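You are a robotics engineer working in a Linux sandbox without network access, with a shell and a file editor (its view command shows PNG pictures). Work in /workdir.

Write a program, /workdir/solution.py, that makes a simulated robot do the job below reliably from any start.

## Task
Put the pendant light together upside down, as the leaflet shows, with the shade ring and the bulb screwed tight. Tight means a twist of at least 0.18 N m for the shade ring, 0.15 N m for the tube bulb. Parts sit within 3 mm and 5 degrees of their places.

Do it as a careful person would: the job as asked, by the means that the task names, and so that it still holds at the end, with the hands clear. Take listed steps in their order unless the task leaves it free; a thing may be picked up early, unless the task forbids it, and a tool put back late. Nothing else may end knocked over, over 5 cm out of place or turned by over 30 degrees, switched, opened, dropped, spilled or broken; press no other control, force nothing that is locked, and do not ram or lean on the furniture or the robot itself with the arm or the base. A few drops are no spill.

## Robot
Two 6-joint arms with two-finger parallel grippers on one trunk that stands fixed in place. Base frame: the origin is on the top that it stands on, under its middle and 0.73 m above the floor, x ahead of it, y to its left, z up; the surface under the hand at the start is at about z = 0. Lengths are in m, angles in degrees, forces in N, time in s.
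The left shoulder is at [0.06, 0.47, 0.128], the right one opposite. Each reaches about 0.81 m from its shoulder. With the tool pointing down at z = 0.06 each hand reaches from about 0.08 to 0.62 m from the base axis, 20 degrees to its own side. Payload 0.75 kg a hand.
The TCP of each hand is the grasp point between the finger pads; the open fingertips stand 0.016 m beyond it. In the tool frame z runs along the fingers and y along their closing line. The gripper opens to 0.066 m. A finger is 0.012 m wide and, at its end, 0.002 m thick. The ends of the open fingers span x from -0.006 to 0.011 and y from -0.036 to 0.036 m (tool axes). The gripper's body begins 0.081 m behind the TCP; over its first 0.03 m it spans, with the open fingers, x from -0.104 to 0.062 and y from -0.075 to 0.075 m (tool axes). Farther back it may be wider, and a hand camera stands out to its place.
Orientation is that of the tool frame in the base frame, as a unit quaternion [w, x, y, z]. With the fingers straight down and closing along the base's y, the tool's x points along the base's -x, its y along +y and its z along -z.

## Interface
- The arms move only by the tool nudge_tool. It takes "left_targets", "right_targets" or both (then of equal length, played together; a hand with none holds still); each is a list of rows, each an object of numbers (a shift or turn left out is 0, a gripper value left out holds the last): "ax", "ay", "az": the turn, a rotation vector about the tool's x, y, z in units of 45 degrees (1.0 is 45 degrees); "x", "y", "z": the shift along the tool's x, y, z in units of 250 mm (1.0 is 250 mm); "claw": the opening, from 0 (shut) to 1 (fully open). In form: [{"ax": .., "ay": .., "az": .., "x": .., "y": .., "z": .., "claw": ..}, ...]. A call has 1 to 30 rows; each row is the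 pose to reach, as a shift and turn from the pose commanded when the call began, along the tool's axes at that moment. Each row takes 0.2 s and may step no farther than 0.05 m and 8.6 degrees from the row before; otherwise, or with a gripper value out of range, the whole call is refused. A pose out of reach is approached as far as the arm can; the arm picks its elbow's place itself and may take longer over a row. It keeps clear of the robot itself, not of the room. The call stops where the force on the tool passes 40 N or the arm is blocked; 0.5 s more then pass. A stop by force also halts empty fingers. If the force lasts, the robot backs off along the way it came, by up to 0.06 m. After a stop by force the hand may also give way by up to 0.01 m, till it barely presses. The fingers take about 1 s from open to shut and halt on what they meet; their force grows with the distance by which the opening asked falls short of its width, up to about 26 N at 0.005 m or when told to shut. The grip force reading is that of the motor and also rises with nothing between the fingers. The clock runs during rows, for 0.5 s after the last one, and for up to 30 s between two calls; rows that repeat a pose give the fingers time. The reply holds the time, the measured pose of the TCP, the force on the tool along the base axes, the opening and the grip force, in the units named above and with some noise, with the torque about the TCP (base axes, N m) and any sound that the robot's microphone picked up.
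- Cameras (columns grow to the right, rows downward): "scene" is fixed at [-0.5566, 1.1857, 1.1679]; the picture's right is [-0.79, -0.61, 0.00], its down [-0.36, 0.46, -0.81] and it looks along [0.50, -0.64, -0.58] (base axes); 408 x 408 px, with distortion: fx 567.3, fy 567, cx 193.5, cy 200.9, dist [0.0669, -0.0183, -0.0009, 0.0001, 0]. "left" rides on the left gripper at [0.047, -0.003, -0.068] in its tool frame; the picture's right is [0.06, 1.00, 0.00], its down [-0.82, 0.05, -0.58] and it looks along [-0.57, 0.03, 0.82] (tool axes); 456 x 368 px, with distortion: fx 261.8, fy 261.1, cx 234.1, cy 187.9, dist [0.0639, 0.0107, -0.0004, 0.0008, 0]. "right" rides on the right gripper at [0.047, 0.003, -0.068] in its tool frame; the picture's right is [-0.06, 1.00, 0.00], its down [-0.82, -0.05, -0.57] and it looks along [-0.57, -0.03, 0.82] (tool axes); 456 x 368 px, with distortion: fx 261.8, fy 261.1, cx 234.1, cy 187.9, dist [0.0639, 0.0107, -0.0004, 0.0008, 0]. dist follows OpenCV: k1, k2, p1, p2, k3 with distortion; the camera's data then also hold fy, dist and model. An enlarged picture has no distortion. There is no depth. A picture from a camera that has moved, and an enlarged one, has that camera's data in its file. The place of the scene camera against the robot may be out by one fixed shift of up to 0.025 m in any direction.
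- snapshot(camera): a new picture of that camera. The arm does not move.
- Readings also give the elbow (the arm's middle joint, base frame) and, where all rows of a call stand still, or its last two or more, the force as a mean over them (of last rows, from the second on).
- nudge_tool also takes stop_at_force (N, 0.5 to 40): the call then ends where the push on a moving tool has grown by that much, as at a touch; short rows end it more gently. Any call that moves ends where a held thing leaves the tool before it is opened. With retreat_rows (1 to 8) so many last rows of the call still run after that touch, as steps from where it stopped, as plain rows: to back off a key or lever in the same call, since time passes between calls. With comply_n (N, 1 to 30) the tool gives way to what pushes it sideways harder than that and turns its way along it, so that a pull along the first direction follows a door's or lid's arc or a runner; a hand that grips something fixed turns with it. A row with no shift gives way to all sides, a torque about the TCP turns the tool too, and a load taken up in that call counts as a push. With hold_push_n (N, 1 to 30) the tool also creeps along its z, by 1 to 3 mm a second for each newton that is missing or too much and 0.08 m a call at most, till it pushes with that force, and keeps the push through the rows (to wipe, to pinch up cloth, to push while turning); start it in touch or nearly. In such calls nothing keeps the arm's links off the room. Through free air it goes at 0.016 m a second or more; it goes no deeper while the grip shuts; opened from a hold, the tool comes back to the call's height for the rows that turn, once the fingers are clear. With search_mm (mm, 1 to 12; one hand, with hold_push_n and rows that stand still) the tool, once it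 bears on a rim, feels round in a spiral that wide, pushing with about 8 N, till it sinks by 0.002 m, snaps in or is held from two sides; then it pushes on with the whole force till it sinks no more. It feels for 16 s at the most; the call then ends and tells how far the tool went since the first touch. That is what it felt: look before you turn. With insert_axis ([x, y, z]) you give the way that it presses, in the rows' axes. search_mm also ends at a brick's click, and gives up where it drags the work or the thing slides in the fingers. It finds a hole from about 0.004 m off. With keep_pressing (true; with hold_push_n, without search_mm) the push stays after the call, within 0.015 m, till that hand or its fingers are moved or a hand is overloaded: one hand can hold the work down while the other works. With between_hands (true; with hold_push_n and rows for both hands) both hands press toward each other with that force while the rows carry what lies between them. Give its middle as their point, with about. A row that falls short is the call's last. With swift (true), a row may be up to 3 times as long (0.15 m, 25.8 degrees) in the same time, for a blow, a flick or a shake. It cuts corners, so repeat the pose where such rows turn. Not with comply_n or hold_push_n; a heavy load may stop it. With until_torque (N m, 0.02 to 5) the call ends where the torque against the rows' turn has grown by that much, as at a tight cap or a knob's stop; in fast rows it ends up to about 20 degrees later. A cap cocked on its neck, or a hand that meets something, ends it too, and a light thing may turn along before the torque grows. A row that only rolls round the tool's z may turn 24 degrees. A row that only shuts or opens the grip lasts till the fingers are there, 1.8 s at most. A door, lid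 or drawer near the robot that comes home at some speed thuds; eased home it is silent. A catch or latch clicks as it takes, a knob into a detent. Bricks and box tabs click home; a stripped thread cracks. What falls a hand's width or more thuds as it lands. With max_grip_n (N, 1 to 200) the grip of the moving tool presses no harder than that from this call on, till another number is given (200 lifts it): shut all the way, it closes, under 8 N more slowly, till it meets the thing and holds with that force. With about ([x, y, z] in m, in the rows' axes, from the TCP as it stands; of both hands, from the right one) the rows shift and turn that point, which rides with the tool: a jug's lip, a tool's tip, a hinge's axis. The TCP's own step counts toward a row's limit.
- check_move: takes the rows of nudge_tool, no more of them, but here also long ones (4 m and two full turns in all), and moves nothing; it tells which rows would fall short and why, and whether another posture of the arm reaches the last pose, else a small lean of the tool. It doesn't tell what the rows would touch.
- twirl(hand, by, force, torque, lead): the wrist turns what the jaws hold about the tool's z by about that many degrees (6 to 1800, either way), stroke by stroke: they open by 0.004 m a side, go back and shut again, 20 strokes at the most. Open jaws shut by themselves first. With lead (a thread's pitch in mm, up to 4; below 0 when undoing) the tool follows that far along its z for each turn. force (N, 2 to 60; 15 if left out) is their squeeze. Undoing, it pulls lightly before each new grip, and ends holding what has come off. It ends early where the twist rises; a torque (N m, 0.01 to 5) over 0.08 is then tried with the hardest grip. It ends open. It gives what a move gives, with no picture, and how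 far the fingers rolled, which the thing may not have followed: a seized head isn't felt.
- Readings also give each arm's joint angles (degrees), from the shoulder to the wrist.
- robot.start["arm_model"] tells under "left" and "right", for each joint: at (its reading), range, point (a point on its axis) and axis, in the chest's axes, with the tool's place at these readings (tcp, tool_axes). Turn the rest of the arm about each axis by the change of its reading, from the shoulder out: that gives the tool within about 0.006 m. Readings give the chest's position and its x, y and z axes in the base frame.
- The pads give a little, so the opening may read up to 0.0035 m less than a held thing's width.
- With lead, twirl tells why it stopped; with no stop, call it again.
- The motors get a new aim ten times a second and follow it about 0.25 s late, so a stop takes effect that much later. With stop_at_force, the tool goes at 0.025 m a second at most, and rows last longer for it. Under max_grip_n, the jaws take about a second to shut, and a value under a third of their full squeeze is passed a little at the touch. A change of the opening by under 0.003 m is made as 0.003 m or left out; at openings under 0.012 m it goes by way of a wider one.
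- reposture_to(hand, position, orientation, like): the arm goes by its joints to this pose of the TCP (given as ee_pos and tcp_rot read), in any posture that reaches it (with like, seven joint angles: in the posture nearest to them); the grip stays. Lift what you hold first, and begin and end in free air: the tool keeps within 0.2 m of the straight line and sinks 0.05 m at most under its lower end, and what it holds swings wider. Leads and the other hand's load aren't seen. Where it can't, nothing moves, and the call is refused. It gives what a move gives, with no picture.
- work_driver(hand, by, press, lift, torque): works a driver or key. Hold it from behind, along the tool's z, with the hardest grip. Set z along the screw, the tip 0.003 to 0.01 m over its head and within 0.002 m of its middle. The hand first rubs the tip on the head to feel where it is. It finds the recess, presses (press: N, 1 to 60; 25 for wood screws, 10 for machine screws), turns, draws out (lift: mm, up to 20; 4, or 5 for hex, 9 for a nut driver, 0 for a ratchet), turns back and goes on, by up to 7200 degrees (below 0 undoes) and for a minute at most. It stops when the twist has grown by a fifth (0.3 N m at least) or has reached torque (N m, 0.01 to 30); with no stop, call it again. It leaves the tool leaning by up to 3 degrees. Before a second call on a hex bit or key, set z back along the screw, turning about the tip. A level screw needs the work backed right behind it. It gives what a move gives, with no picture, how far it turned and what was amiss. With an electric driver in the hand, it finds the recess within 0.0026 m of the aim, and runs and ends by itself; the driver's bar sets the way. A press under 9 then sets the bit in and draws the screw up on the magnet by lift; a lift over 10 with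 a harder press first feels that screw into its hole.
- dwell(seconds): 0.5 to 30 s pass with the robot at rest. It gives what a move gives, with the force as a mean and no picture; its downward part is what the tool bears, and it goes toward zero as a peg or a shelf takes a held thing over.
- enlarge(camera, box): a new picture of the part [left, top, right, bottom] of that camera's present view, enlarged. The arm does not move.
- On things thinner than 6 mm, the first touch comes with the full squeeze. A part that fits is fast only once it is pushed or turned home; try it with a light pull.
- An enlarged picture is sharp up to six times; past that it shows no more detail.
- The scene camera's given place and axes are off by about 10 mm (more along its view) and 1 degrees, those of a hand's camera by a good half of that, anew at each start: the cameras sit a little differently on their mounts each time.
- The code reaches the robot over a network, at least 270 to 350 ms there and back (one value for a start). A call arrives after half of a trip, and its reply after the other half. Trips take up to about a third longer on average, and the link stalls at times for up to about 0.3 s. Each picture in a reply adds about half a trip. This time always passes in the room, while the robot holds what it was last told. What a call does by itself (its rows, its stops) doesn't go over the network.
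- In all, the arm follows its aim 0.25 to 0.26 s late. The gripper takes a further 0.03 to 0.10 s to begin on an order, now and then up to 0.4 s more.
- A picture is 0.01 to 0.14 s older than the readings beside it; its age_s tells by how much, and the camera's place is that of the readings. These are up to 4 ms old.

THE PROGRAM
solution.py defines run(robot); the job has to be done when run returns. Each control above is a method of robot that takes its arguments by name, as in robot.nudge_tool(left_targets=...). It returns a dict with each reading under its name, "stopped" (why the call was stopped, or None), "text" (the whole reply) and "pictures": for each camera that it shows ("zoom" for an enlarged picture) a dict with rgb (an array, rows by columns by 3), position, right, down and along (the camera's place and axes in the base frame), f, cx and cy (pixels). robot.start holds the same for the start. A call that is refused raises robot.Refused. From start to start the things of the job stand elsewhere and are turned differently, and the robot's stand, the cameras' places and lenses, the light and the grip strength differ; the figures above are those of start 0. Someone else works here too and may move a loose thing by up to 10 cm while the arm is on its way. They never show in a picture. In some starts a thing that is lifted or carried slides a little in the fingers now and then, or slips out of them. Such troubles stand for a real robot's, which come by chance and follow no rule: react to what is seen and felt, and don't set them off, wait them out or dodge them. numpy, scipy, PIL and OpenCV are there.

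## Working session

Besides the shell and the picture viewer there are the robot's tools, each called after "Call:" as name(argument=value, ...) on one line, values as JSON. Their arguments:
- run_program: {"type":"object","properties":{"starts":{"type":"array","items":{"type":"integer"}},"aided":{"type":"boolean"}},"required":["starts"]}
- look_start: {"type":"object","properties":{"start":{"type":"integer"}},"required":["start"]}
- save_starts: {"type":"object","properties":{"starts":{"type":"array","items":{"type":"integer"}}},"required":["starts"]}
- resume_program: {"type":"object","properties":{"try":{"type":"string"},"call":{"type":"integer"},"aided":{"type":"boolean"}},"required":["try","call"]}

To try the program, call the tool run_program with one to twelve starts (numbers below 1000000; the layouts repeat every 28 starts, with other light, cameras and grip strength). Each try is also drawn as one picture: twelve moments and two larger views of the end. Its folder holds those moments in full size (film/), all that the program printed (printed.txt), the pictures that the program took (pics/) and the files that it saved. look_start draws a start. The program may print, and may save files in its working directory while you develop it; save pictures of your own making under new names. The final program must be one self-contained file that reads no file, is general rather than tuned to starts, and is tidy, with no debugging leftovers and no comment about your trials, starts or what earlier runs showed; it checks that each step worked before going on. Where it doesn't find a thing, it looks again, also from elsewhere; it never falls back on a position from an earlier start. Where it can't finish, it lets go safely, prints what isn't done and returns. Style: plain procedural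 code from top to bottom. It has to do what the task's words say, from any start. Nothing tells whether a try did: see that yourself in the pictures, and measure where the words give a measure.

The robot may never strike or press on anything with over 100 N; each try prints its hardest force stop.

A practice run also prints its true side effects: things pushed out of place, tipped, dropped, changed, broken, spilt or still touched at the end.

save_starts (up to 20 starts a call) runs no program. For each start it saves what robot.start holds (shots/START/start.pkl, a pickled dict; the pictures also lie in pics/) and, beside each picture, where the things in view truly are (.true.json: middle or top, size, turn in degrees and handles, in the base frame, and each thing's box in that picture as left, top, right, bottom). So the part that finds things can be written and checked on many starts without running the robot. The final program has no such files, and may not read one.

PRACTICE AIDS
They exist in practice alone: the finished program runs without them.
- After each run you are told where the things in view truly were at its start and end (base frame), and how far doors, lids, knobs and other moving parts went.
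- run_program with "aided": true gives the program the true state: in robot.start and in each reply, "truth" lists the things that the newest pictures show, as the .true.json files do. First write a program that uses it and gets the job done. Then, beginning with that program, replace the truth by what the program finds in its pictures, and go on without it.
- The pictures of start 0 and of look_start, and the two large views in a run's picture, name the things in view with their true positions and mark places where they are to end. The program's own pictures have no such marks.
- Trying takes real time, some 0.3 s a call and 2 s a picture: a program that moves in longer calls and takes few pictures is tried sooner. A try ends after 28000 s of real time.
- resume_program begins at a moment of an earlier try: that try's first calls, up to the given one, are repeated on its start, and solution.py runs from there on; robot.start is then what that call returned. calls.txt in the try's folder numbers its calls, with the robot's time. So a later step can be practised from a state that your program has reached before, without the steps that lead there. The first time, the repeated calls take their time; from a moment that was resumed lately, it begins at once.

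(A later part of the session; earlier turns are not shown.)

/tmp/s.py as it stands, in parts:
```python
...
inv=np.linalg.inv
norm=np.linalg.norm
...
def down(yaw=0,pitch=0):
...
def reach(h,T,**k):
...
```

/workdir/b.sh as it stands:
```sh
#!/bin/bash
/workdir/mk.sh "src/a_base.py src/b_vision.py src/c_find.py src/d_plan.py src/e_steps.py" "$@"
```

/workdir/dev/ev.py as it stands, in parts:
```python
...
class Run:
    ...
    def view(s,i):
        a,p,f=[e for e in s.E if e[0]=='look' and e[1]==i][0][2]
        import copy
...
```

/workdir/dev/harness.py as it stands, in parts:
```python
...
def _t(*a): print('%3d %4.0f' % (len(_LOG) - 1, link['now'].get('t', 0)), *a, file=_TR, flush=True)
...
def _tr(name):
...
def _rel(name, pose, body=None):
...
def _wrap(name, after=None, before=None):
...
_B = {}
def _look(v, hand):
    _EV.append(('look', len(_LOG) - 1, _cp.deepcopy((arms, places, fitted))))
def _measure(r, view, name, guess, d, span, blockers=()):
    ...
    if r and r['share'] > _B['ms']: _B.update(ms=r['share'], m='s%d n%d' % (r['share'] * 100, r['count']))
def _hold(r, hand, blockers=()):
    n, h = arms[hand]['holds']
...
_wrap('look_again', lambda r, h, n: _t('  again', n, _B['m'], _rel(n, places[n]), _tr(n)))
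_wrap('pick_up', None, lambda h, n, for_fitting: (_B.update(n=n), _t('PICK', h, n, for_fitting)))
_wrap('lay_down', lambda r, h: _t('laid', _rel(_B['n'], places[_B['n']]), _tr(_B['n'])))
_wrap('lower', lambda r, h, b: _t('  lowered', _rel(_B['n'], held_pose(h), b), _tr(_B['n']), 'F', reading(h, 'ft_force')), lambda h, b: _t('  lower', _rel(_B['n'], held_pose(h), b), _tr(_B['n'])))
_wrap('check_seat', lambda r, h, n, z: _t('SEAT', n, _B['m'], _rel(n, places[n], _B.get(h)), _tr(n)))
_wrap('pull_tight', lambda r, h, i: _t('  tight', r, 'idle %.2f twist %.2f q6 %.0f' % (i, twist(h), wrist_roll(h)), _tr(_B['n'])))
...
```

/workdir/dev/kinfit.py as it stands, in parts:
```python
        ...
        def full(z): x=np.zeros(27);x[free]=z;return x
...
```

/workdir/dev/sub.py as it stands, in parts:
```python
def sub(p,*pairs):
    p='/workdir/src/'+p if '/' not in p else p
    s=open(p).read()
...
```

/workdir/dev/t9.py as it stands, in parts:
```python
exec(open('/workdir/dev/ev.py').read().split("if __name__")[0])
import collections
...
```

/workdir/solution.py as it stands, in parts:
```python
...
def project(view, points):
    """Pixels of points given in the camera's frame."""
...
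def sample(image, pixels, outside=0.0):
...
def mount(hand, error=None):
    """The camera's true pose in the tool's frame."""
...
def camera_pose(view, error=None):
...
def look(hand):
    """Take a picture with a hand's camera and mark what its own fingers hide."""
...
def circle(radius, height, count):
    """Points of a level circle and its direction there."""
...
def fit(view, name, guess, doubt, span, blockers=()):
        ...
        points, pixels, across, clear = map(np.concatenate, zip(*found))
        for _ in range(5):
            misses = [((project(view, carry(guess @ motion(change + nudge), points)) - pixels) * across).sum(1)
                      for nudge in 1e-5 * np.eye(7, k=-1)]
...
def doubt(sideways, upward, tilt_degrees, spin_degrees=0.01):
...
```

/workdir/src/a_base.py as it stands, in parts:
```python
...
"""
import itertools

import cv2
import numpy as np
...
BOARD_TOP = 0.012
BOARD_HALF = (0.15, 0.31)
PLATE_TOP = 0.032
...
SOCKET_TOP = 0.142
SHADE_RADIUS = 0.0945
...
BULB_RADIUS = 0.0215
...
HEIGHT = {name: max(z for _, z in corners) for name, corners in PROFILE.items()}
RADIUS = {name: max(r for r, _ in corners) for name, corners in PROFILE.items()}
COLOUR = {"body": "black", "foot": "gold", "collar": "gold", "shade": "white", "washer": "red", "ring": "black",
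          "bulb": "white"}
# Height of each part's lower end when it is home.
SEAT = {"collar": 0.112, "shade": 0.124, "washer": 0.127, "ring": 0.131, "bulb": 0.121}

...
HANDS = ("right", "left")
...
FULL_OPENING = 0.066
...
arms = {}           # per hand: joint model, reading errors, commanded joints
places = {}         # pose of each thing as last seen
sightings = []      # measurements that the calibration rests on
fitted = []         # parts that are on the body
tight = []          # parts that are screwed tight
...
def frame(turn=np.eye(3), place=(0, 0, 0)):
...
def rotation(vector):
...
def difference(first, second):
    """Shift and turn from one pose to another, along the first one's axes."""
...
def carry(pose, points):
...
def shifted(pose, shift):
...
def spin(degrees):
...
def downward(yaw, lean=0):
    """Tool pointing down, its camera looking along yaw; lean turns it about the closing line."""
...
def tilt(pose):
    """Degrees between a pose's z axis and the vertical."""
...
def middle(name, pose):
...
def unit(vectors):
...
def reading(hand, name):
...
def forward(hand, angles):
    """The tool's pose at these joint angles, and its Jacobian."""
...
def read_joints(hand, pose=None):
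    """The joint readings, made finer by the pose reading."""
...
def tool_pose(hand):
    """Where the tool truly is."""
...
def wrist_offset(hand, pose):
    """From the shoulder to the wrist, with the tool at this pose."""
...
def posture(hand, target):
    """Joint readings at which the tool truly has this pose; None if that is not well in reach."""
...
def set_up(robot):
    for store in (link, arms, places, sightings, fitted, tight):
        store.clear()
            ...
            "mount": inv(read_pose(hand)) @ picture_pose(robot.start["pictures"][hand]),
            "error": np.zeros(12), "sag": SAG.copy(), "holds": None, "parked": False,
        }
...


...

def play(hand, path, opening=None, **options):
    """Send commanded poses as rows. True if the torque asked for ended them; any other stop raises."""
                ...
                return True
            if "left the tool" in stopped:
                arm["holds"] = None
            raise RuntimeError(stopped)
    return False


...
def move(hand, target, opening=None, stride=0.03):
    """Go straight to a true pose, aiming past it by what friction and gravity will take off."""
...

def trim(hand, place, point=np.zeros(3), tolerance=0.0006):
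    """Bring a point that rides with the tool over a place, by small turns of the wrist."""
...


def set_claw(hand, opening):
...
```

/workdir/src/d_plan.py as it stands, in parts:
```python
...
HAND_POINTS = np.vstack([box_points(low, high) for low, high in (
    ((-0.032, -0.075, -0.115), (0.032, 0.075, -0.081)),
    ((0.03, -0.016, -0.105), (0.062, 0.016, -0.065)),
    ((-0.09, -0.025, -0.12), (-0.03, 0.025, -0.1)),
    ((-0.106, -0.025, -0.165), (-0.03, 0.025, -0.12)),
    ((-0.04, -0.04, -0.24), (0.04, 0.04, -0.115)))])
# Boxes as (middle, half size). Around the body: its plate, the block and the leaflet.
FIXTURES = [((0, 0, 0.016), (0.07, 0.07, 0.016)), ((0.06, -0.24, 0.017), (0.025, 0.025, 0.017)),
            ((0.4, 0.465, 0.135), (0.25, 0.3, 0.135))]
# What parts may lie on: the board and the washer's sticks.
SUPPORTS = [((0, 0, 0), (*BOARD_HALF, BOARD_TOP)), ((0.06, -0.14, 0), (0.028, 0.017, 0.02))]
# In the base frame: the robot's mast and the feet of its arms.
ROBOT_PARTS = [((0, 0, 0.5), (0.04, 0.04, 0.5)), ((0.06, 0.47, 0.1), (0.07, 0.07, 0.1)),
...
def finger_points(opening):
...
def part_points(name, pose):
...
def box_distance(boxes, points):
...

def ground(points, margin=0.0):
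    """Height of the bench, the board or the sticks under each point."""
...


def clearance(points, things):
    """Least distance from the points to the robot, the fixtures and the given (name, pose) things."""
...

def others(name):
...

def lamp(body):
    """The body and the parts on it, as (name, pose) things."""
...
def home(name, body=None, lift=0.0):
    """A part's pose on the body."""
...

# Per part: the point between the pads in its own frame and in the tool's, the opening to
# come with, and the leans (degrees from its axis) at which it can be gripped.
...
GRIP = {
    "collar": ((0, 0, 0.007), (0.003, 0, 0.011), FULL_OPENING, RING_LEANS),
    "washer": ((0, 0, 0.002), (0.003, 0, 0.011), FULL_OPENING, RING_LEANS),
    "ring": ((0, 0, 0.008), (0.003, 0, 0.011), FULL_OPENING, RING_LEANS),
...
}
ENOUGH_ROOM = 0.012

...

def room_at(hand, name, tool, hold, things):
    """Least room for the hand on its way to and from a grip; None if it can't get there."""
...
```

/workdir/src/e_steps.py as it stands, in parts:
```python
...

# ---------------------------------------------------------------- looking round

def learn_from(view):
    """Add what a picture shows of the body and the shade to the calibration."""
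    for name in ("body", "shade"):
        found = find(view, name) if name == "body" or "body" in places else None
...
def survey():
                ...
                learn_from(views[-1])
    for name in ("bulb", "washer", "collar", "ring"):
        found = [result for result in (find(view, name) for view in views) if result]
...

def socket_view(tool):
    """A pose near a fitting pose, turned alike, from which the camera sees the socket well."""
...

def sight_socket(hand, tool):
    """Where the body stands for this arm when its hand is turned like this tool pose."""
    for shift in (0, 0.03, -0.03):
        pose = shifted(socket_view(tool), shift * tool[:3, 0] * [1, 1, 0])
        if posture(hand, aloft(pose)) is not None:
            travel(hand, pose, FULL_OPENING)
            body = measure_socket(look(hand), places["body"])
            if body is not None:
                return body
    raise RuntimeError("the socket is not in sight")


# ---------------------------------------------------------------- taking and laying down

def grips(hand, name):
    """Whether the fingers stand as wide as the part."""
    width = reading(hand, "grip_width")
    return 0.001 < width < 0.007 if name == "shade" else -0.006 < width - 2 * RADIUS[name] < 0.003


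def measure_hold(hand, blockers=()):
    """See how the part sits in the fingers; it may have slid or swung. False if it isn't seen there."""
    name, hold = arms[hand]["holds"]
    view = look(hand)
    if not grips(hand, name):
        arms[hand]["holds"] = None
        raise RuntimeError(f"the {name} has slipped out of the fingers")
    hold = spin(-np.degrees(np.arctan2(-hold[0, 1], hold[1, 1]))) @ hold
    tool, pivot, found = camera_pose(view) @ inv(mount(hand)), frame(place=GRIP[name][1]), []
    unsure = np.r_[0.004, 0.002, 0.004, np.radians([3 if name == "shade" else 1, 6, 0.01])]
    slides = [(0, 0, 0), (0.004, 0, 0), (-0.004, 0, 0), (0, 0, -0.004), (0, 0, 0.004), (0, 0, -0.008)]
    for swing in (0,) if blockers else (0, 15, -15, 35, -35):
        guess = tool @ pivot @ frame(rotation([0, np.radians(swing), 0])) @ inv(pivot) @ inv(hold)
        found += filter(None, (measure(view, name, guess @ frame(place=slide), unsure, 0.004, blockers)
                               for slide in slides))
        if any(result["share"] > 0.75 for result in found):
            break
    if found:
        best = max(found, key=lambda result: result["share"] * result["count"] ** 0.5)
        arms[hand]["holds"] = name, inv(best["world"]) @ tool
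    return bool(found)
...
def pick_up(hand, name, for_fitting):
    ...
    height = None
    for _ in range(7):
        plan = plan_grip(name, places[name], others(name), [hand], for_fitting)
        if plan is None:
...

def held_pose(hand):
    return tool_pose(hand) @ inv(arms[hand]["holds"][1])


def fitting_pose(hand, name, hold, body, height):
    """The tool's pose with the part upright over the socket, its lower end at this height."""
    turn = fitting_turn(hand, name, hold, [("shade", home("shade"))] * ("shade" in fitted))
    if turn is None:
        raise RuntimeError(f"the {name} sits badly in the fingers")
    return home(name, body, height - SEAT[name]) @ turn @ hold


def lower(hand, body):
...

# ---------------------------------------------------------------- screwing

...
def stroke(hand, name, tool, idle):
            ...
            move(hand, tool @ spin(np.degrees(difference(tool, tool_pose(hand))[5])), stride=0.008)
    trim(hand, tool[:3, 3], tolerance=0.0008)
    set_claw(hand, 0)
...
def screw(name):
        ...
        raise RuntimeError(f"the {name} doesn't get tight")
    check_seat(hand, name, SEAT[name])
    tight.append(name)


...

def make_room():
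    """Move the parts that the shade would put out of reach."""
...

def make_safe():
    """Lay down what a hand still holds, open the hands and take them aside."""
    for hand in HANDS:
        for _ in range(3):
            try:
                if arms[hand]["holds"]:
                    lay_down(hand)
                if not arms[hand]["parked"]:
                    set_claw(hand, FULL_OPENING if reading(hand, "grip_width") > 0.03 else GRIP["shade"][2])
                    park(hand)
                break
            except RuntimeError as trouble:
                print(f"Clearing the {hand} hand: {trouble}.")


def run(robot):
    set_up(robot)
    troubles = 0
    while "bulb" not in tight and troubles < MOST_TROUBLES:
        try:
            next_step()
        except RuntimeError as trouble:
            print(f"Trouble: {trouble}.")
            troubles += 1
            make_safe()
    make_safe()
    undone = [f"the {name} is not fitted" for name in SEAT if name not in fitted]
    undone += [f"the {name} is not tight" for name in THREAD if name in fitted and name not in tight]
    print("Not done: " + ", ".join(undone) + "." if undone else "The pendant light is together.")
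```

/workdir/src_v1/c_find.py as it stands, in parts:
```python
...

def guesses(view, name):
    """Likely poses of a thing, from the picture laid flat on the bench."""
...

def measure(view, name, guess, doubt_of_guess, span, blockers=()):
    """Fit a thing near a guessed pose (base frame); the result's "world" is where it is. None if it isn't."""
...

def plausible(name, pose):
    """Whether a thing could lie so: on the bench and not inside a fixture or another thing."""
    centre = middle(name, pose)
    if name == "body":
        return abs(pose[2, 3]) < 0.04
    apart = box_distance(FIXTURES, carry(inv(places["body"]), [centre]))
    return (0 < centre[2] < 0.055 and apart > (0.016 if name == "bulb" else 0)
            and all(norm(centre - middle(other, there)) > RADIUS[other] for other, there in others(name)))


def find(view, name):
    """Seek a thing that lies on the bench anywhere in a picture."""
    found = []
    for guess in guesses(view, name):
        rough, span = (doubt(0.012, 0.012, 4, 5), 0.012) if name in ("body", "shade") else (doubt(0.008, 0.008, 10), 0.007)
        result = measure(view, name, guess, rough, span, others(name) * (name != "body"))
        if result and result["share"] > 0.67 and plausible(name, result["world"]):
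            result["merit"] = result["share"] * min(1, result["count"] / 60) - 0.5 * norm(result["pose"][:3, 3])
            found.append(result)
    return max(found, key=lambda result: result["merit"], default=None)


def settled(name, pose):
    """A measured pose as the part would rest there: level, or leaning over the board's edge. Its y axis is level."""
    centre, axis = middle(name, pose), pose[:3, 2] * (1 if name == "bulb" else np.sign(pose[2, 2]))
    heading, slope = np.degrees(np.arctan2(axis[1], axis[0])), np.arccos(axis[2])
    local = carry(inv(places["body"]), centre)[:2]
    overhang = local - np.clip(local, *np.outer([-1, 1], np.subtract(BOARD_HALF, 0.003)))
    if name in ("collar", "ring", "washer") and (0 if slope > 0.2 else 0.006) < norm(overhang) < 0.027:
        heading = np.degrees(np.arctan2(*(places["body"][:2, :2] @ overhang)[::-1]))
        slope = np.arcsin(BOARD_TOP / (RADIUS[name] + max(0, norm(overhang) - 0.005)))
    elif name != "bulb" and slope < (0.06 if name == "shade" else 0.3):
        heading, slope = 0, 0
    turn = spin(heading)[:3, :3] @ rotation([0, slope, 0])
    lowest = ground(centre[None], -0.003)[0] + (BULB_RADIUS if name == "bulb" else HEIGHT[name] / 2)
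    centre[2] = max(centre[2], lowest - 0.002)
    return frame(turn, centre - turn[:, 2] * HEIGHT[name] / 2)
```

View /workdir/pics/m.png

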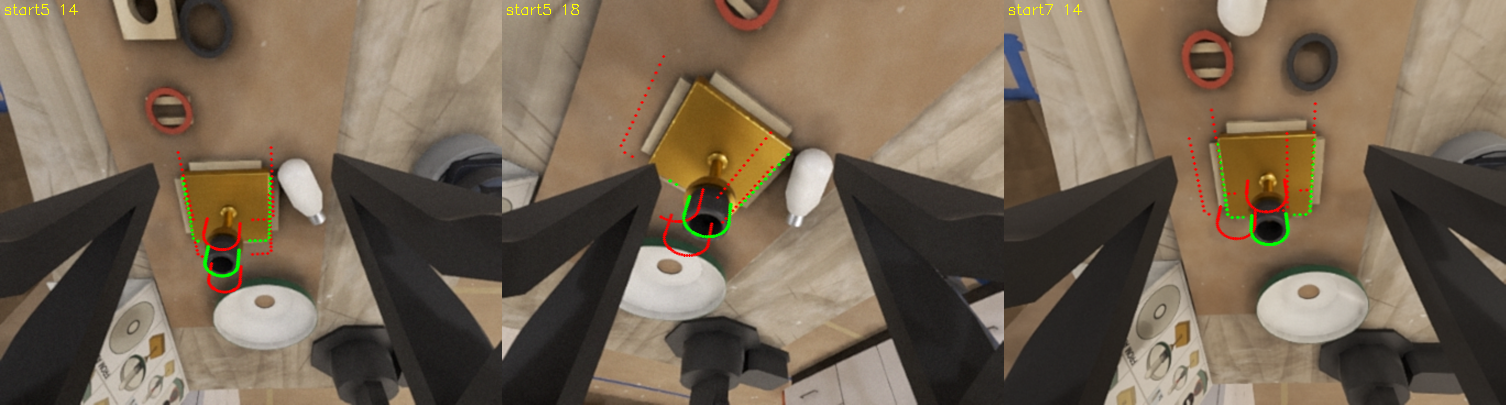

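```bash
cd /workdir && cat > /tmp/e.py <<'E'
exec(open('/workdir/dev/sub.py').read())
def between(f,a,b):
    s=open('/workdir/src/'+f).read();i=s.index(a);return s[i:s.index(b,i)] if b else s[i:]
sub('a_base.py',
("import itertools\n","import itertools\nfrom collections import namedtuple\n"),
("places = {}         # pose of each thing as last seen\n","places = {}         # pose of each thing as last seen\nlost = {}           # per part that is not in places, the point where it was last\n"),
("(link, arms, places, sightings, fitted, tight)","(link, arms, places, lost, sightings, fitted, tight)"),
("""            if "left the tool" in stopped:
                arm["holds"] = None
""","""            if "left the tool" in stopped and arm["holds"]:
                lose_hold(hand)
"""),
("def play(hand",'''def held_pose(hand):
    return tool_pose(hand) @ inv(arms[hand]["holds"][1])


def lose_hold(hand):
    name = arms[hand]["holds"][0]
    lost[name] = middle(name, held_pose(hand))
    arms[hand]["holds"] = None
    raise RuntimeError(f"the {name} has slipped out of the fingers")


def play(hand'''),
)
f='c_find.py'
sub(f,
(between(f,"def guesses","def measure("),'''def peaks(view, name, level, region=True):
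    """Likely (place, heading) pairs of a thing, from the picture laid flat at a level."""
    points = np.c_[GRID.reshape(-1, 2), np.full(GRID[..., 0].size, level)]
    in_camera = carry(inv(camera_pose(view)), points)
    pixels = project(view, in_camera)
    shown = (sample(view["free"], pixels) * (in_camera[:, 2] > 0.02)).reshape(GRID.shape[:2]).astype(np.float32)
    colour = "gold" if name == "body" else COLOUR[name]
    match = shown * sample(view["maps"][colour], pixels).reshape(shown.shape)
    headings = {"body": range(-45, 45, 9), "bulb": range(0, 360, 12)}.get(name, [0])
    scores = []
    for heading in headings:
        means = []
        for cells in stencil(name, heading):
            kernel = (cells / cells.sum()).astype(np.float32)
            share = cv2.filter2D(shown, -1, kernel, borderType=cv2.BORDER_CONSTANT)
            total = cv2.filter2D(match, -1, kernel, borderType=cv2.BORDER_CONSTANT)
            means.append(np.where(share > 0.65, total / np.maximum(share, 0.1), np.nan))
        scores.append(np.nan_to_num(means[0] - means[1]))
    best, which = np.max(scores, 0) * region, np.argmax(scores, 0)
    found = []
    while len(found) < 3 and best.max() > 0.2:
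        cell = np.unravel_index(best.argmax(), best.shape)
        found.append((GRID[cell], headings[which[cell]]))
        best[norm(GRID - GRID[cell], axis=2) < max(0.035, RADIUS[name])] = 0
    return found


def leaning(name, centre):
    """Poses of a round part in the shade's dish: level, and leaning toward or away from its middle."""
    outward = centre - (places["shade"] if "shade" in places else places["body"])[:3, 3]
    turns = (spin(np.degrees(np.arctan2(outward[1], outward[0])))[:3, :3] @ rotation([0, slope, 0])
             for slope in (0, 0.35, -0.35))
    return [frame(turn, centre - turn[:, 2] * HEIGHT[name] / 2) for turn in turns]


def guesses(view, name):
    """Likely poses of a thing: on the bench and, for the part in work, also on the lamp."""
    if name == "body":
        return [lying_pose(name, *peak, 0) for peak in peaks(view, name, PLATE_TOP)]
    poses = []
    for place, heading in peaks(view, name, {"shade": 0.045, "bulb": 0.03}.get(name, 0.022)):
        pose = lying_pose(name, place, heading, BOARD_TOP)
        if name in RINGS and in_dish([*place, 0.04]):
            poses += leaning(name, np.r_[place, ground([[*place, 0.04]], name)[0] + HEIGHT[name] / 2 + 0.003])
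        poses.append(settled(name, pose) if name in RINGS else pose)
    if name == in_work():
        poses += [home(name, lift=lift) for lift in (0, 0.011)]
        if name in RINGS:
            for place, _ in peaks(view, name, 0.142, norm(GRID - places["body"][:2, 3], axis=2) < 0.08):
                poses += leaning(name, np.r_[place, 0.135 + HEIGHT[name] / 2])
    return poses


'''),
(between(f,"def plausible",None),'''def plausible(name, pose):
    """Whether a thing could lie so: on something, and not inside a fixture or another part."""
    centre = middle(name, pose)
    if name == "body":
        return abs(pose[2, 3]) < 0.04
    local = carry(inv(places["body"]), [centre])
    if centre[2] > 0.1:
        return name == in_work() and norm(local[0, :2]) < 0.085 and centre[2] < 0.2
    return (-0.012 < centre[2] - ground([centre], name)[0] < 0.045
            and box_distance(FIXTURES, local) > (0.016 if name == "bulb" else 0)
            and all(norm(centre - middle(other, there)) > 0.025 for other, there in others(name) if other != "shade"))


def hiding(name):
    """The things that may hide a part."""
    return others(name) + [("foot", places["body"])]


def quality(result):
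    return result["share"] * result["count"] ** 0.5


def find(view, name):
    """Seek a thing anywhere in a picture. The result's "merit" tells how sure and near it is."""
    found = []
    for guess in guesses(view, name):
        if name in ("body", "shade"):
            result = measure(view, name, guess, doubt(0.012, 0.012, 4, 5), 0.012, hiding(name) if name == "shade" else ())
        else:
            result = measure(view, name, guess, doubt(0.008, 0.008, 10), 0.007, hiding(name))
        if result and result["share"] > 0.67 and plausible(name, result["world"]):
            result["merit"] = result["share"] * min(1, result["count"] / 60) - 0.5 * norm(result["pose"][:3, 3])
            found.append(result)
    return max(found, key=lambda result: result["merit"], default=None)


def settled(name, pose, unsure=0.3):
    """A measured pose as the part would rest there, with its y axis level. A slope under unsure counts as none."""
    centre, axis = middle(name, pose), pose[:3, 2] * (np.sign(pose[2, 2]) if name in RINGS else 1)
    heading, slope = np.degrees(np.arctan2(axis[1], axis[0])), np.arccos(np.clip(axis[2], -1, 1))
    local = carry(inv(places["body"]), centre)[:2]
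    overhang = local - np.clip(local, *np.outer([-1, 1], np.subtract(BOARD_HALF, 0.003)))
    if name in RINGS and (0 if slope > 0.2 else 0.006) < norm(overhang) < 0.027 and slope < 0.7:
        heading = np.degrees(np.arctan2(*(places["body"][:2, :2] @ overhang)[::-1]))
        slope = np.arcsin(BOARD_TOP / (RADIUS[name] + max(0, norm(overhang) - 0.005)))
    elif slope < (0.06 if name == "shade" else 0.1 if centre[2] > 0.1 else unsure):
        heading, slope = 0, 0
    turn = spin(heading)[:3, :3] @ rotation([0, slope, 0])
    lowest = ground([centre], name, -0.003)[0] + (BULB_RADIUS if name == "bulb" else HEIGHT[name] / 2)
    centre[2] = max(centre[2], lowest - 0.002)
    return frame(turn, centre - turn[:, 2] * HEIGHT[name] / 2)
'''))
sub('a_base.py',("# Height of each part's lower end when it is home.\n",'RINGS = ("collar", "washer", "ring")\n# The parts in their order, with the height of each one\'s lower end when it is home.\n'))
f='d_plan.py'
sub(f,
("""# Boxes as (middle, half size). Around the body: its plate, the block and the leaflet.
FIXTURES = [((0, 0, 0.016), (0.07, 0.07, 0.016)), ((0.06, -0.24, 0.017), (0.025, 0.025, 0.017)),
            ((0.4, 0.465, 0.135), (0.25, 0.3, 0.135))]
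# What parts may lie on: the board and the washer's sticks.
SUPPORTS = [((0, 0, 0), (*BOARD_HALF, BOARD_TOP)), ((0.06, -0.14, 0), (0.028, 0.017, 0.02))]
""","""# Boxes as (middle, half size). Around the body: its plate, the battens, the block and the leaflet.
FIXTURES = [((0, 0, 0), (0.061, 0.061, PLATE_TOP)), ((0, 0, 0), (0.07, 0.05, 0.03)), ((0, 0, 0), (0.05, 0.07, 0.03)),
            ((0.06, -0.24, 0), (0.025, 0.025, 0.034)), ((0.4, 0.465, 0), (0.25, 0.3, 0.27))]
# What parts may lie on: the board, the washer's sticks and the plate.
SUPPORTS = [((0, 0, 0), (*BOARD_HALF, BOARD_TOP)), ((0.06, -0.14, 0), (0.028, 0.017, 0.02)), FIXTURES[0]]
"""),
(between(f,"def ground","def clearance"),'''def dish_level(points):
    """Height of the shade's inside under each point that is in or over it, else 0."""
    if "shade" not in places:
        return np.zeros(len(points))
    local = carry(inv(places["shade"]), points)
    radius = norm(local[:, :2], axis=1)
    above = local[:, 2] - np.interp(radius, [0.047, 0.0935], [0.0025, 0.0315])
    return np.where((radius < SHADE_RADIUS) & (above > -0.015), np.asarray(points)[:, 2] - above, 0)


def in_dish(point):
    return dish_level([point])[0] > 0


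def ground(points, name, margin=0.0):
    """Height of what a part, or the fingers that take it, would meet under each point."""
    local, level = carry(inv(places["body"]), points), np.zeros(len(points))
    for centre, half in SUPPORTS:
        level[(abs(local - centre) < np.add(half, margin))[:, :2].all(1)] = half[2]
    return level if name == "shade" else np.maximum(level, dish_level(points))


'''),
("def lamp(body):",'''def in_work():
    """The part that is to be fitted or tightened next."""
    return next((name for name in SEAT if name not in (tight if name in THREAD else fitted)), None)


def lamp(body):'''),
(between(f,"# Per part: the point between","ENOUGH_ROOM"),'''# A way to grip: the point between the pads in the part's frame and in the tool's, the opening to
# come with, the width held, and the leans (degrees from the part's axis) that the tool may have.
Grip = namedtuple("Grip", "on_part on_tool opening width leans")
RING_LEANS = (15, 0, 30, -15, 45, -30, -45)
TIP = (0.003, 0, 0.011)
# Per part: first the grip for fitting it, then a narrow one for getting it out of a tight spot.
GRIPS = {name: [Grip((0, 0, height), TIP, FULL_OPENING, 2 * RADIUS[name], RING_LEANS),
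                Grip((0, 0.023, height), TIP, 0.022, 0.007, RING_LEANS)]
         for name, height in (("collar", 0.007), ("washer", 0.002), ("ring", 0.008))}
GRIPS["shade"] = [Grip((0, 0.094, 0.036), TIP, 0.026, 0.004, (0,))]
GRIPS["bulb"] = [Grip((0, 0, 0.062), (0.0035, 0, 0.003), 0.062, 0.043, (-45, -38, -52, 45, -70, 70, -90, 90, 0)),
                 Grip((0, 0, 0.015), TIP, 0.04, 0.026, (-90, 90, -110, 110, -130, 130))]
'''),
(between(f,"def room_at",None),'''def room_at(hand, name, tool, hold, opening, things):
    """Least room for the hand on its way to and from a grip; None if it can't get there."""
    path = [way_out(tool, rise) for rise in np.arange(0, 0.061, 0.01)]
    top = aloft(path[-1], (name, hold))
    if any(posture(hand, pose) is None for pose in (top, tool)):
        return None
    centre = middle(name, tool @ inv(hold))
    if ground([centre], name)[0] > 0.025 or in_dish(centre):    # the fingertips may touch what it lies on
        path[0] = way_out(tool, 0.008)
    path += [shifted(path[-1], [0, 0, rise]) for rise in np.arange(0.015, top[2, 3] - path[-1][2, 3], 0.015)]
    shape, low = np.vstack([HAND_POINTS, finger_points(opening)]), carry(tool, HAND_POINTS)
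    return min(ENOUGH_ROOM, (low[:, 2] - ground(low, name, 0.005)).min(),
               clearance(np.vstack([carry(pose, shape) for pose in path]), things))


def lean_of(hold):
    return np.degrees(np.arctan2(hold[2, 0], -hold[2, 2]))


def fitting_turn(hand, name, hold, things):
    """The best turn about the socket (a pose) for fitting a part that is held so; None if there is none."""
    if name == "bulb" and not -65 < lean_of(hold) < -28:     # else the hand's camera can't see its neck
        return None
    shape = np.vstack([HAND_POINTS, finger_points(GRIPS[name][0].opening)[48:]])
    choices = []
    for turn in map(spin, range(0, 360, 10)):
        tool = home(name, lift=0.003) @ turn @ hold
        high = aloft(tool, (name, hold))
        angles = posture(hand, high)
        if angles is not None and clearance(carry(tool, shape), things) > 0.006:
            choices.append((max(norm(wrist_offset(hand, high)), 0.55) + 0.005 * abs(angles[5]), len(choices), turn))
    return min(choices)[2] if choices else None


def grip_choices(name, pose, grip, hands, for_fitting):
    """The (cost, hand, lean, tool pose) of all ways to apply a grip that keep the fingertips off the ground."""
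    tips = np.vstack([finger_points(width)[:12] for width in (grip.opening, grip.width)])
    best_lean = 15 if name in RINGS else grip.leans[0]
    for lean, yaw in itertools.product(grip.leans, range(0, 360, 15)):
        tool = pose @ spin(yaw) @ frame(downward(0, lean), grip.on_part - downward(0, lean) @ grip.on_tool)
        ends = carry(tool, tips)
        rise = max(0, (ground(ends, name, 0.003) - ends[:, 2]).max() + (-0.002 if name == "washer" else 0.0015))
        if tool[2, 2] < -0.57 and abs(tool[2, 1]) < 0.15 and rise < 0.007:
            tool[2, 3] += rise
            cost = rise + 0.002 * (tilt(tool) / 45) ** 2 + 0.02 * abs(tool[2, 1])
            cost += 0.005 * for_fitting * ((lean - best_lean) / 45) ** 2
            for hand in hands:
                turning = norm(difference(tool_pose(hand), tool)[3:])
                yield cost + 0.005 * norm(wrist_offset(hand, tool)) + 0.0005 * turning, hand, lean, tool


def plan_grip(name, pose, things, hands=HANDS, for_fitting=True):
    """The best (hand, tool pose, grip) for taking a part at a pose; None if there is no room or reach."""
    on_body = [thing for thing in things if thing[0] == "shade" and thing[1][2, 3] > 0.1]
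    for grip in GRIPS[name][:1 if for_fitting else 2]:
        best, best_score, fits = None, -np.inf, {}
        for cost, hand, lean, tool in sorted(grip_choices(name, pose, grip, hands, for_fitting), key=lambda c: c[0]):
            if ENOUGH_ROOM - cost <= best_score:
                break
            hold = inv(pose) @ tool
            if (hand, lean) not in fits:
                fits[hand, lean] = not for_fitting or fitting_turn(hand, name, hold, on_body) is not None
            room = room_at(hand, name, tool, hold, grip.opening, things) if fits[hand, lean] else None
            if room is not None and room > 0.004 and room - cost > best_score:
                best, best_score = (hand, tool, grip), room - cost
        if best:
            return best
    return None


def plan_spot(hand, name, hold):
    """A free, level place to lay a held part from which it can be taken for fitting; None if there is none."""
    things = others(name)
    later = things + [("shade", home("shade"))] * (name in ("washer", "ring", "bulb"))
    here, spots = tool_pose(hand)[:2, 3], []
    for place in itertools.product(np.arange(0.11, 0.42, 0.025), np.arange(-0.38, 0.39, 0.025)):
        around = circle(max(RADIUS[name], HEIGHT[name] / 2) + 0.006, 0.025, 16)[0] + [*place, 0]
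        level, free = ground(around, name), clearance(around, things)
        if np.ptp(level) == 0 and free > 0.015 and norm(place - places["body"][:2, 3]) > 0.15:
            spots.append((0.05 * norm(place - here) - free, place, level[0]))
    for _, place, level in sorted(spots):
        toward = arms[hand]["point"][1][:2] - place
        for heading in np.degrees(np.arctan2(toward[1], toward[0])) + np.array([0, 60, -60, 120, -120, 180]):
            spot = lying_pose(name, place, heading, level)
            if (spot @ hold)[2, 2] > 0:
                spot = spot @ spin(180)
            if (room_at(hand, name, spot @ hold, hold, arms[hand]["grip"].opening, things) or 0) > 0.008:
                if plan_grip(name, spot, later):
                    return spot
                if name != "bulb":
                    break
    return None
'''))
f='e_steps.py'
sub(f,
(between(f,"""    for name in ("bulb", "washer", "collar", "ring"):""","def socket_view"),'''    for hand in HANDS:
        arms[hand]["socket"] = places["body"]
    for name in ("bulb", "washer", "collar", "ring"):
        found = [result for result in (find(view, name) for view in views) if result]
        best = max(found, key=lambda result: result["merit"], default=None)
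        if best and best["merit"] > SURE:
            places[name] = settled(name, best["world"])
        elif best:
            lost[name] = middle(name, best["world"])


def overlook(point):
    """The (hand, pose) stations, one or none, from which a camera looks down on a point."""
    hand = min(HANDS, key=lambda hand: norm(point[:2] - arms[hand]["point"][1][:2]))
    outward = unit((point - arms[hand]["point"][1]) * [1, 1, 0])
    for back in (0.02, 0.06, 0.1, -0.02, 0.15):
        place = [*point[:2], 0.26] - back * outward
        pose = frame(downward(np.degrees(np.arctan2(outward[1], outward[0]))), place)
        if posture(hand, pose) is not None and clearance(carry(pose, HAND_POINTS), []) > 0.02:
            return [(hand, pose)]
    return []


def seek(name):
    """Look for a part: where it was last, then from one place after another, and closer where it seems to be."""
    last = lost.get(name, np.array([0.3, -0.4, 0]))
    stations = [(hand, lookout(hand, spread)) for hand in HANDS for spread in (0.44, 0.29, 0.15)]
    for point in itertools.product((0.1, 0.42), (-0.42, -0.2, 0.05, 0.27), [0]):
        stations += overlook(np.array(point))
    stations += overlook(places["body"][:3, 3])
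    stations = overlook(last) + sorted(stations, key=lambda station: norm(station[1][:2, 3] - last[:2]))
    tried, found = [], []
    while stations:
        hand, pose = stations.pop(0)
        travel(hand, pose, FULL_OPENING)
        result = find(look(hand), name)
        if result:
            found.append(result)
            centre = middle(name, result["world"])
            if result["merit"] > SURE:
                break
            if all(norm(centre - point) > 0.03 for point in tried):
                tried.append(centre)
                stations[:0] = overlook(centre)
    best = max(found, key=lambda result: result["merit"], default=None)
    if not best or best["merit"] < SURE - 0.2:
        raise RuntimeError(f"the {name} is not in sight")
    places[name] = settled(name, best["world"])


def look_again(hand, name):
    """Measure a part and its neighbours anew, from close by."""
    view = look(hand)
    for part in sorted(set(places) - {"body", *fitted}, key=lambda part: part == name):
        was = middle(part, places[part])
        if norm((was - middle(name, places[name]))[:2]) < 0.22:
            found = [measure(view, part, places[part], doubt(0.004, 0.003, 6), 0.006, hiding(part))]
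            if not found[0] or found[0]["share"] < 0.9:
                found += [result for result in [find(view, part)] if result and result["merit"] > SURE]
            best = max(filter(None, found), key=quality, default=None)
            if best and norm(middle(part, best["world"]) - was) < 0.13:
                places[part] = settled(part, best["world"], 0.16 if part == name else 0.3)
            elif part == name:
                lost[name] = middle(name, places.pop(name))
                raise RuntimeError(f"the {name} is no longer there")


def measure_socket(view, guess, load=()):
    """The body's pose, from the socket or from a part that is fitted round it; None if they aren't seen."""
    for name in ["ring"] if "ring" in tight else ["body"] + ["washer"] * ("washer" in fitted):
        seat, top = (np.eye(4), SOCKET_TOP) if name == "body" else (home(name, np.eye(4)), HEIGHT[name])
        blockers = [thing for thing in lamp(guess) if thing[0] not in (name, "foot")] + list(load)
        found = measure(view, name, guess @ seat, doubt(0.003, 0.002, 0.4, 1), 0.005, blockers)
        if found:
            return frame(guess[:3, :3], carry(found["world"], [0, 0, top]) - [0, 0, seat[2, 3] + top])
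    return None


'''),
("""# ---------------------------------------------------------------- looking round
""","""# ---------------------------------------------------------------- looking round

SURE = 0.6      # the merit from which a find is trusted

"""),
(between(f,"def sight_socket","# ---------------------------------------------------------------- screwing"),'''def sight_socket(hand, tool):
    """Measure where the body stands for this arm when its hand is turned like this tool pose."""
    for shift in (0, 0.03, -0.03):
        pose = shifted(socket_view(tool), shift * tool[:3, 0] * [1, 1, 0])
        if posture(hand, aloft(pose)) is not None:
            travel(hand, pose, FULL_OPENING)
            body = measure_socket(look(hand), places["body"])
            if body is not None:
                return body
    raise RuntimeError("the socket is not in sight")


# ---------------------------------------------------------------- taking and laying down

def grips(hand, width):
    """Whether the fingers hold something of this width."""
    return max(0.001, width - 0.006) < reading(hand, "grip_width") < width + 0.003


def measure_hold(hand, view, blockers=()):
    """See how the part sits in the fingers; it may have slid or swung. False if it isn't seen there."""
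    (name, hold), grip = arms[hand]["holds"], arms[hand]["grip"]
    if not grips(hand, grip.width):
        lose_hold(hand)
    hold = spin(-np.degrees(np.arctan2(-hold[0, 1], hold[1, 1]))) @ hold
    tool, pivot, found = camera_pose(view) @ inv(mount(hand)), frame(place=grip.on_tool), []
    unsure = np.r_[0.004, 0.002, 0.004, np.radians([3 if grip.on_part[1] else 1, 6, 0.01])]
    slides = [(0, 0, 0), (0.004, 0, 0), (-0.004, 0, 0), (0, 0, -0.004), (0, 0, 0.004), (0, 0, -0.008)]
    for swing in (0,) if blockers else (0, 15, -15, 35, -35):
        guess = tool @ pivot @ frame(rotation([0, np.radians(swing), 0])) @ inv(pivot) @ inv(hold)
        found += filter(None, (measure(view, name, guess @ frame(place=slide), unsure, 0.004, blockers)
                               for slide in slides))
        if any(result["share"] > 0.75 for result in found):
            break
    if found:
        hold = inv(max(found, key=quality)["world"]) @ tool
    arms[hand]["holds"] = name, hold
    return bool(found)


def descend(hand, tool):
    for _ in range(3):
        move(hand, tool, stride=0.006)
        if tool_pose(hand)[2, 3] < tool[2, 3] + 0.0015:
            break


def approach(hand, name, for_fitting):
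    """Come down toward a part, looking twice on the way. Gives the tool pose and the grip for it."""
    height = None
    for _ in range(7):
        plan = plan_grip(name, places[name], others(name), [hand], for_fitting)
        if plan is None:
            raise RuntimeError(f"the {hand} hand has no room to grip the {name}")
        _, tool, grip = plan
        miss = difference(tool_pose(hand), way_out(tool, height or 0))
        if height is None or norm(miss[:3]) > 0.02 or norm(miss[3:]) > 0.3 or grip is not arms[hand]["grip"]:
            height, arms[hand]["grip"] = 0.06, grip
            travel(hand, way_out(tool, height), grip.opening)
        elif height > 0.04:
            height = 0.038
            move(hand, way_out(tool, height), stride=0.015)
        else:
            return tool, grip
        look_again(hand, name)
    raise RuntimeError(f"the {name} doesn't lie still")


def pick_up(hand, name, for_fitting):
    """Grip a part, lift it and see that it came along."""
    tool, grip = approach(hand, name, for_fitting)
    move(hand, way_out(tool, 0.02), stride=0.012)
    trim(hand, tool[:3, 3])
    descend(hand, tool)
    if name != "washer":
        trim(hand, tool[:3, 3], tolerance=0.0015)
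    hold = inv(places[name]) @ tool_pose(hand)
    set_claw(hand, 0)
    if not grips(hand, grip.width):
        set_claw(hand, grip.opening)
        raise RuntimeError(f"the fingers missed the {name}")
    arms[hand].update(holds=(name, hold), origin=tool)
    del places[name]
    move(hand, way_out(tool, 0.02), stride=0.006)
    move(hand, way_out(tool, 0.06), stride=0.015)
    if not measure_hold(hand, look(hand)) and for_fitting:
        raise RuntimeError(f"the {name} is not seen in the fingers")


def let_go(hand):
    places[arms[hand]["holds"][0]] = held_pose(hand)
    arms[hand]["holds"] = None
    set_claw(hand, arms[hand]["grip"].opening)


def lay_down(hand):
    """Lay the held part on a free place from which it can be taken well, or else where it came from."""
    name, hold = arms[hand]["holds"]
    spot = plan_spot(hand, name, hold)
    tool = arms[hand]["origin"] if spot is None else spot @ hold
    points = np.vstack([carry(tool, finger_points(arms[hand]["grip"].width)), part_points(name, tool @ inv(hold))])
    tool = shifted(tool, [0, 0, max(0, (ground(points, name) - points[:, 2]).max())])
    travel(hand, way_out(tool, 0.06))
    move(hand, way_out(tool, 0.02), stride=0.012)
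    descend(hand, tool)
    let_go(hand)
    places[name] = settled(name, places[name])
    rise(hand)


def move_aside(name):
    plan = plan_grip(name, places[name], others(name), for_fitting=False)
    if plan is None:
        lost[name] = middle(name, places.pop(name))
        raise RuntimeError(f"there is no room to grip the {name}")
    pick_up(plan[0], name, for_fitting=False)
    lay_down(plan[0])


# ---------------------------------------------------------------- fitting

# Heights of a part's lower end: where it meets the socket, and where the hand lets go of it.
ENTRY = {"collar": SOCKET_TOP, "shade": SOCKET_TOP, "washer": SOCKET_TOP, "ring": SOCKET_TOP, "bulb": 0.145}
RELEASE = {"collar": 0.114, "shade": 0.1255, "washer": 0.131, "ring": 0.1415, "bulb": 0.133}


def fitting_pose(hand, name, hold, body, height):
    """The tool's pose with the part upright over the socket, its lower end at this height."""
    turn = fitting_turn(hand, name, hold, [("shade", home("shade"))] * ("shade" in fitted))
    if turn is None:
        raise RuntimeError(f"the {name} sits badly in the fingers")
    return home(name, body, height - SEAT[name]) @ turn @ hold


def look_down(hand, body):
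    """Measure the held part and, where it shows beneath it, the socket. Gives the body's pose."""
    view = look(hand)
    measure_hold(hand, view, lamp(body))
    found = measure_socket(view, body, [(arms[hand]["holds"][0], held_pose(hand))])
    return body if found is None else found


def lower(hand, body, goal):
    """Lower the held part along the socket in small steps to a height; where it sticks, circle a little."""
    name, hold = arms[hand]["holds"]
    stalled = 0
    for _ in range(30):
        if ENTRY[name] + 0.002 < held_pose(hand)[2, 3] - body[2, 3] < ENTRY[name] + 0.012:
            trim(hand, body[:3, 3], inv(hold)[:3, 3])
        before = held_pose(hand)[2, 3] - body[2, 3]
        if before < goal + 0.001 or stalled > (0.007 if before < goal + 0.004 else 0.015):
            break
        step = np.clip(before - goal, 0.002, 0.004)
        aim = shifted(forward(hand, arms[hand]["aim"])[0], [0, 0, -step])
        play(hand, [shifted(aim, point) for point in circle(0.003, 0, 8)[0] if stalled > 0.007] + [aim])
        stalled = max(0, stalled + step - (before - held_pose(hand)[2, 3] + body[2, 3]))


def put_on(hand, body):
    """Carry the held part over the socket, lower it and let go once it is seen to be down."""
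    name = arms[hand]["holds"][0]
    travel(hand, fitting_pose(hand, name, arms[hand]["holds"][1], body, ENTRY[name] + 0.024))
    for _ in range(4):
        for _ in range(3):
            body = look_down(hand, body)
            if tilt(held_pose(hand)) < 2 and norm((held_pose(hand) - body)[:2, 3]) < 0.005:
                break
            move(hand, fitting_pose(hand, name, arms[hand]["holds"][1], body, ENTRY[name] + 0.02), stride=0.008)
        lower(hand, body, ENTRY[name] + 0.011)
        body = look_down(hand, body)
        lower(hand, body, RELEASE[name])
        measure_hold(hand, look(hand), lamp(body))
        if seated(name, held_pose(hand), body):
            let_go(hand)
            move(hand, backed(tool_pose(hand), 0.05 if name == "bulb" else 0.03), stride=0.01)
            return
        rise_needed = body[2, 3] + ENTRY[name] + 0.022 - held_pose(hand)[2, 3]
        move(hand, shifted(tool_pose(hand), [0, 0, rise_needed]), stride=0.008)
    raise RuntimeError(f"the {name} doesn't go on")


def seated(name, pose, body):
    """Whether a part at this pose is level on the socket and at least as far down as it goes without turning."""
    offset = pose[:3, 3] - body[:3, 3]
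    return norm(offset[:2]) < 0.006 and SEAT[name] - 0.006 < offset[2] < RELEASE[name] + 0.005 and tilt(pose) < 8


def check_seat(hand, name):
    """See from the side that a part sits on the socket. Gives the height of its lower end."""
    facing = turning_pose(hand, places["body"], 0.22)
    travel(hand, shifted(facing, 0.11 * facing[:3, 0]) @ frame(rotation([0, np.radians(-10), 0])), FULL_OPENING)
    view = look(hand)
    body = None if name in THREAD else measure_socket(view, places["body"])
    if body is None:
        body = arms[hand]["socket"]
    blockers = [thing for thing in lamp(body) if thing[0] != name]
    found = [measure(view, name, home(name, body, lift), doubt(0.001, 0.005, 5), 0.006, blockers)
             for lift in (0, 0.005, 0.01, 0.017)]
    found = max(filter(None, found), key=quality, default=None)
    if not found:
        lost[name] = middle(name, places.pop(name))
        raise RuntimeError(f"the {name} is not seen on the body")
    places[name] = settled(name, found["world"])
    if not seated(name, found["world"], body):
        raise RuntimeError(f"the {name} doesn't sit well")
    places[name] = home(name)
    return found["world"][2, 3] - body[2, 3]


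'''),
("""    if not grips(hand, name):
        raise RuntimeError(f"the fingers missed the {name}")
    for _ in range(6):""","""    if not grips(hand, 2 * RADIUS[name]):
        fitted.remove(name)
        lost[name] = middle(name, places.pop(name))
        raise RuntimeError(f"the fingers missed the {name}")
    for _ in range(6):"""),
("""    check_seat(hand, name, SEAT[name])
    tight.append(name)
""","""    if check_seat(hand, name) > SEAT[name] + 0.005:
        raise RuntimeError(f"the {name} is tight but not home")
    tight.append(name)
"""),
(between(f,"def make_room","def make_safe"),'''def may_roll_off():
    """Whether the bulb lies so near the board's edge that it could roll over it."""
    pose = places["bulb"]
    sides = carry(pose, [(0, y, z) for y in (-0.035, 0.035) for z in (0.05, 0.075)])
    return ground([middle("bulb", pose)], "bulb")[0] > 0 and ground(sides, "bulb").min() == 0


def make_room(name):
    """Before a part is fitted, move those that would roll away or be out of reach afterwards."""
    if name == "collar" and may_roll_off():
        move_aside("bulb")
    if name == "shade":
        for part in ("ring", "bulb", "washer"):
            if not plan_grip(part, places[part], others(part) + [("shade", home("shade"))]):
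                move_aside(part)


def fit_part(name):
    """Take a part from where it lies and put it on the body."""
    hand = turning_hand()
    if not seated(name, places[name], places["body"]):
        make_room(name)
        if not plan_grip(name, places[name], others(name)):
            move_aside(name)
        plan = plan_grip(name, places[name], others(name))
        if plan is None:
            raise RuntimeError(f"the {name} can't be gripped for fitting")
        hand, tool, _ = plan
        body = arms[hand]["socket"]
        if places[name][2, 3] < 0.1 and name in THREAD:
            turner = turning_hand()
            arms[turner]["socket"] = sight_socket(turner, turning_pose(turner, places["body"], 0.2))
        if places[name][2, 3] < 0.1:
            body = sight_socket(hand, fitting_pose(hand, name, inv(places[name]) @ tool, places["body"], 0.16))
        pick_up(hand, name, for_fitting=True)
        put_on(hand, body)
        if name == "bulb":
            park(hand)
    check_seat(turning_hand() if name in THREAD else hand, name)
    fitted.append(name)


def next_step():
    """Do what the job needs next."""
    missing = [name for name in SEAT if name not in places]
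    if any("socket" not in arms[hand] for hand in HANDS):
        survey()
    elif missing:
        seek(missing[0])
    elif in_work() in fitted:
        screw(in_work())
    else:
        fit_part(in_work())


'''),
("""                    set_claw(hand, FULL_OPENING if reading(hand, "grip_width") > 0.03 else GRIP["shade"][2])
""","""                    set_claw(hand, max(0.026, reading(hand, "grip_width")))
"""),
("""while "bulb" not in tight and""","while in_work() and"),
("trim(hand, tool[:3, 3], tolerance=0.0008)","trim(hand, tool[:3, 3])"),
)
sub('a_base.py',("tolerance=0.0006):","tolerance=0.0009):"),("""    for _ in range(7):
        angles = read_joints(hand)""","""    for _ in range(5):
        angles = read_joints(hand)"""),
('"holds": None, "parked": False,','"holds": None, "grip": None, "parked": False,'))
sub('/workdir/dev/harness.py',
("def _hold(r, hand, blockers=()):","def _hold(r, hand, view, blockers=()):"),
("lambda r, h, n, z: _t('SEAT', n, _B['m'], _rel(n, places[n], _B.get(h)), _tr(n))","lambda r, h, n: _t('SEAT', n, _B['m'], 'z%+.1f' % ((r - SEAT[n]) * 1000), _tr(n))"),
("_wrap('lower', lambda r, h, b: _t('  lowered', _rel(_B['n'], held_pose(h), b), _tr(_B['n']), 'F', reading(h, 'ft_force')), lambda h, b: _t('  lower', _rel(_B['n'], held_pose(h), b), _tr(_B['n'])))",
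 "_wrap('lower', lambda r, h, b, g: _t('  lowered', _rel(_B['n'], held_pose(h), b), _tr(_B['n']), 'F', reading(h, 'ft_force')))\n_wrap('look_down', lambda r, h, b: (_B.update({h: r}), _t('  down', r is not b, _rel(_B['n'], held_pose(h), r), _tr(_B['n']))))"),
("(arms, places, fitted))","(arms, places, fitted, tight))"),
("lambda h, n, for_fitting: (_B.update(n=n)","lambda h, n, for_fitting: (_B.update(n=n)"),
)
sub('/workdir/dev/ev.py',("a,p,f=[e for e in s.E if e[0]=='look' and e[1]==i][0][2]","a,p,f,*t=[e for e in s.E if e[0]=='look' and e[1]==i][0][2];tight[:]=t[0] if t else f[3:]"))
E
python3 /tmp/e.py && ./b.sh && python3 -m pyflakes solution.py 2>/dev/null | head; grep -n "GRIP\[" src/*.py
```

```text
(no output)
```

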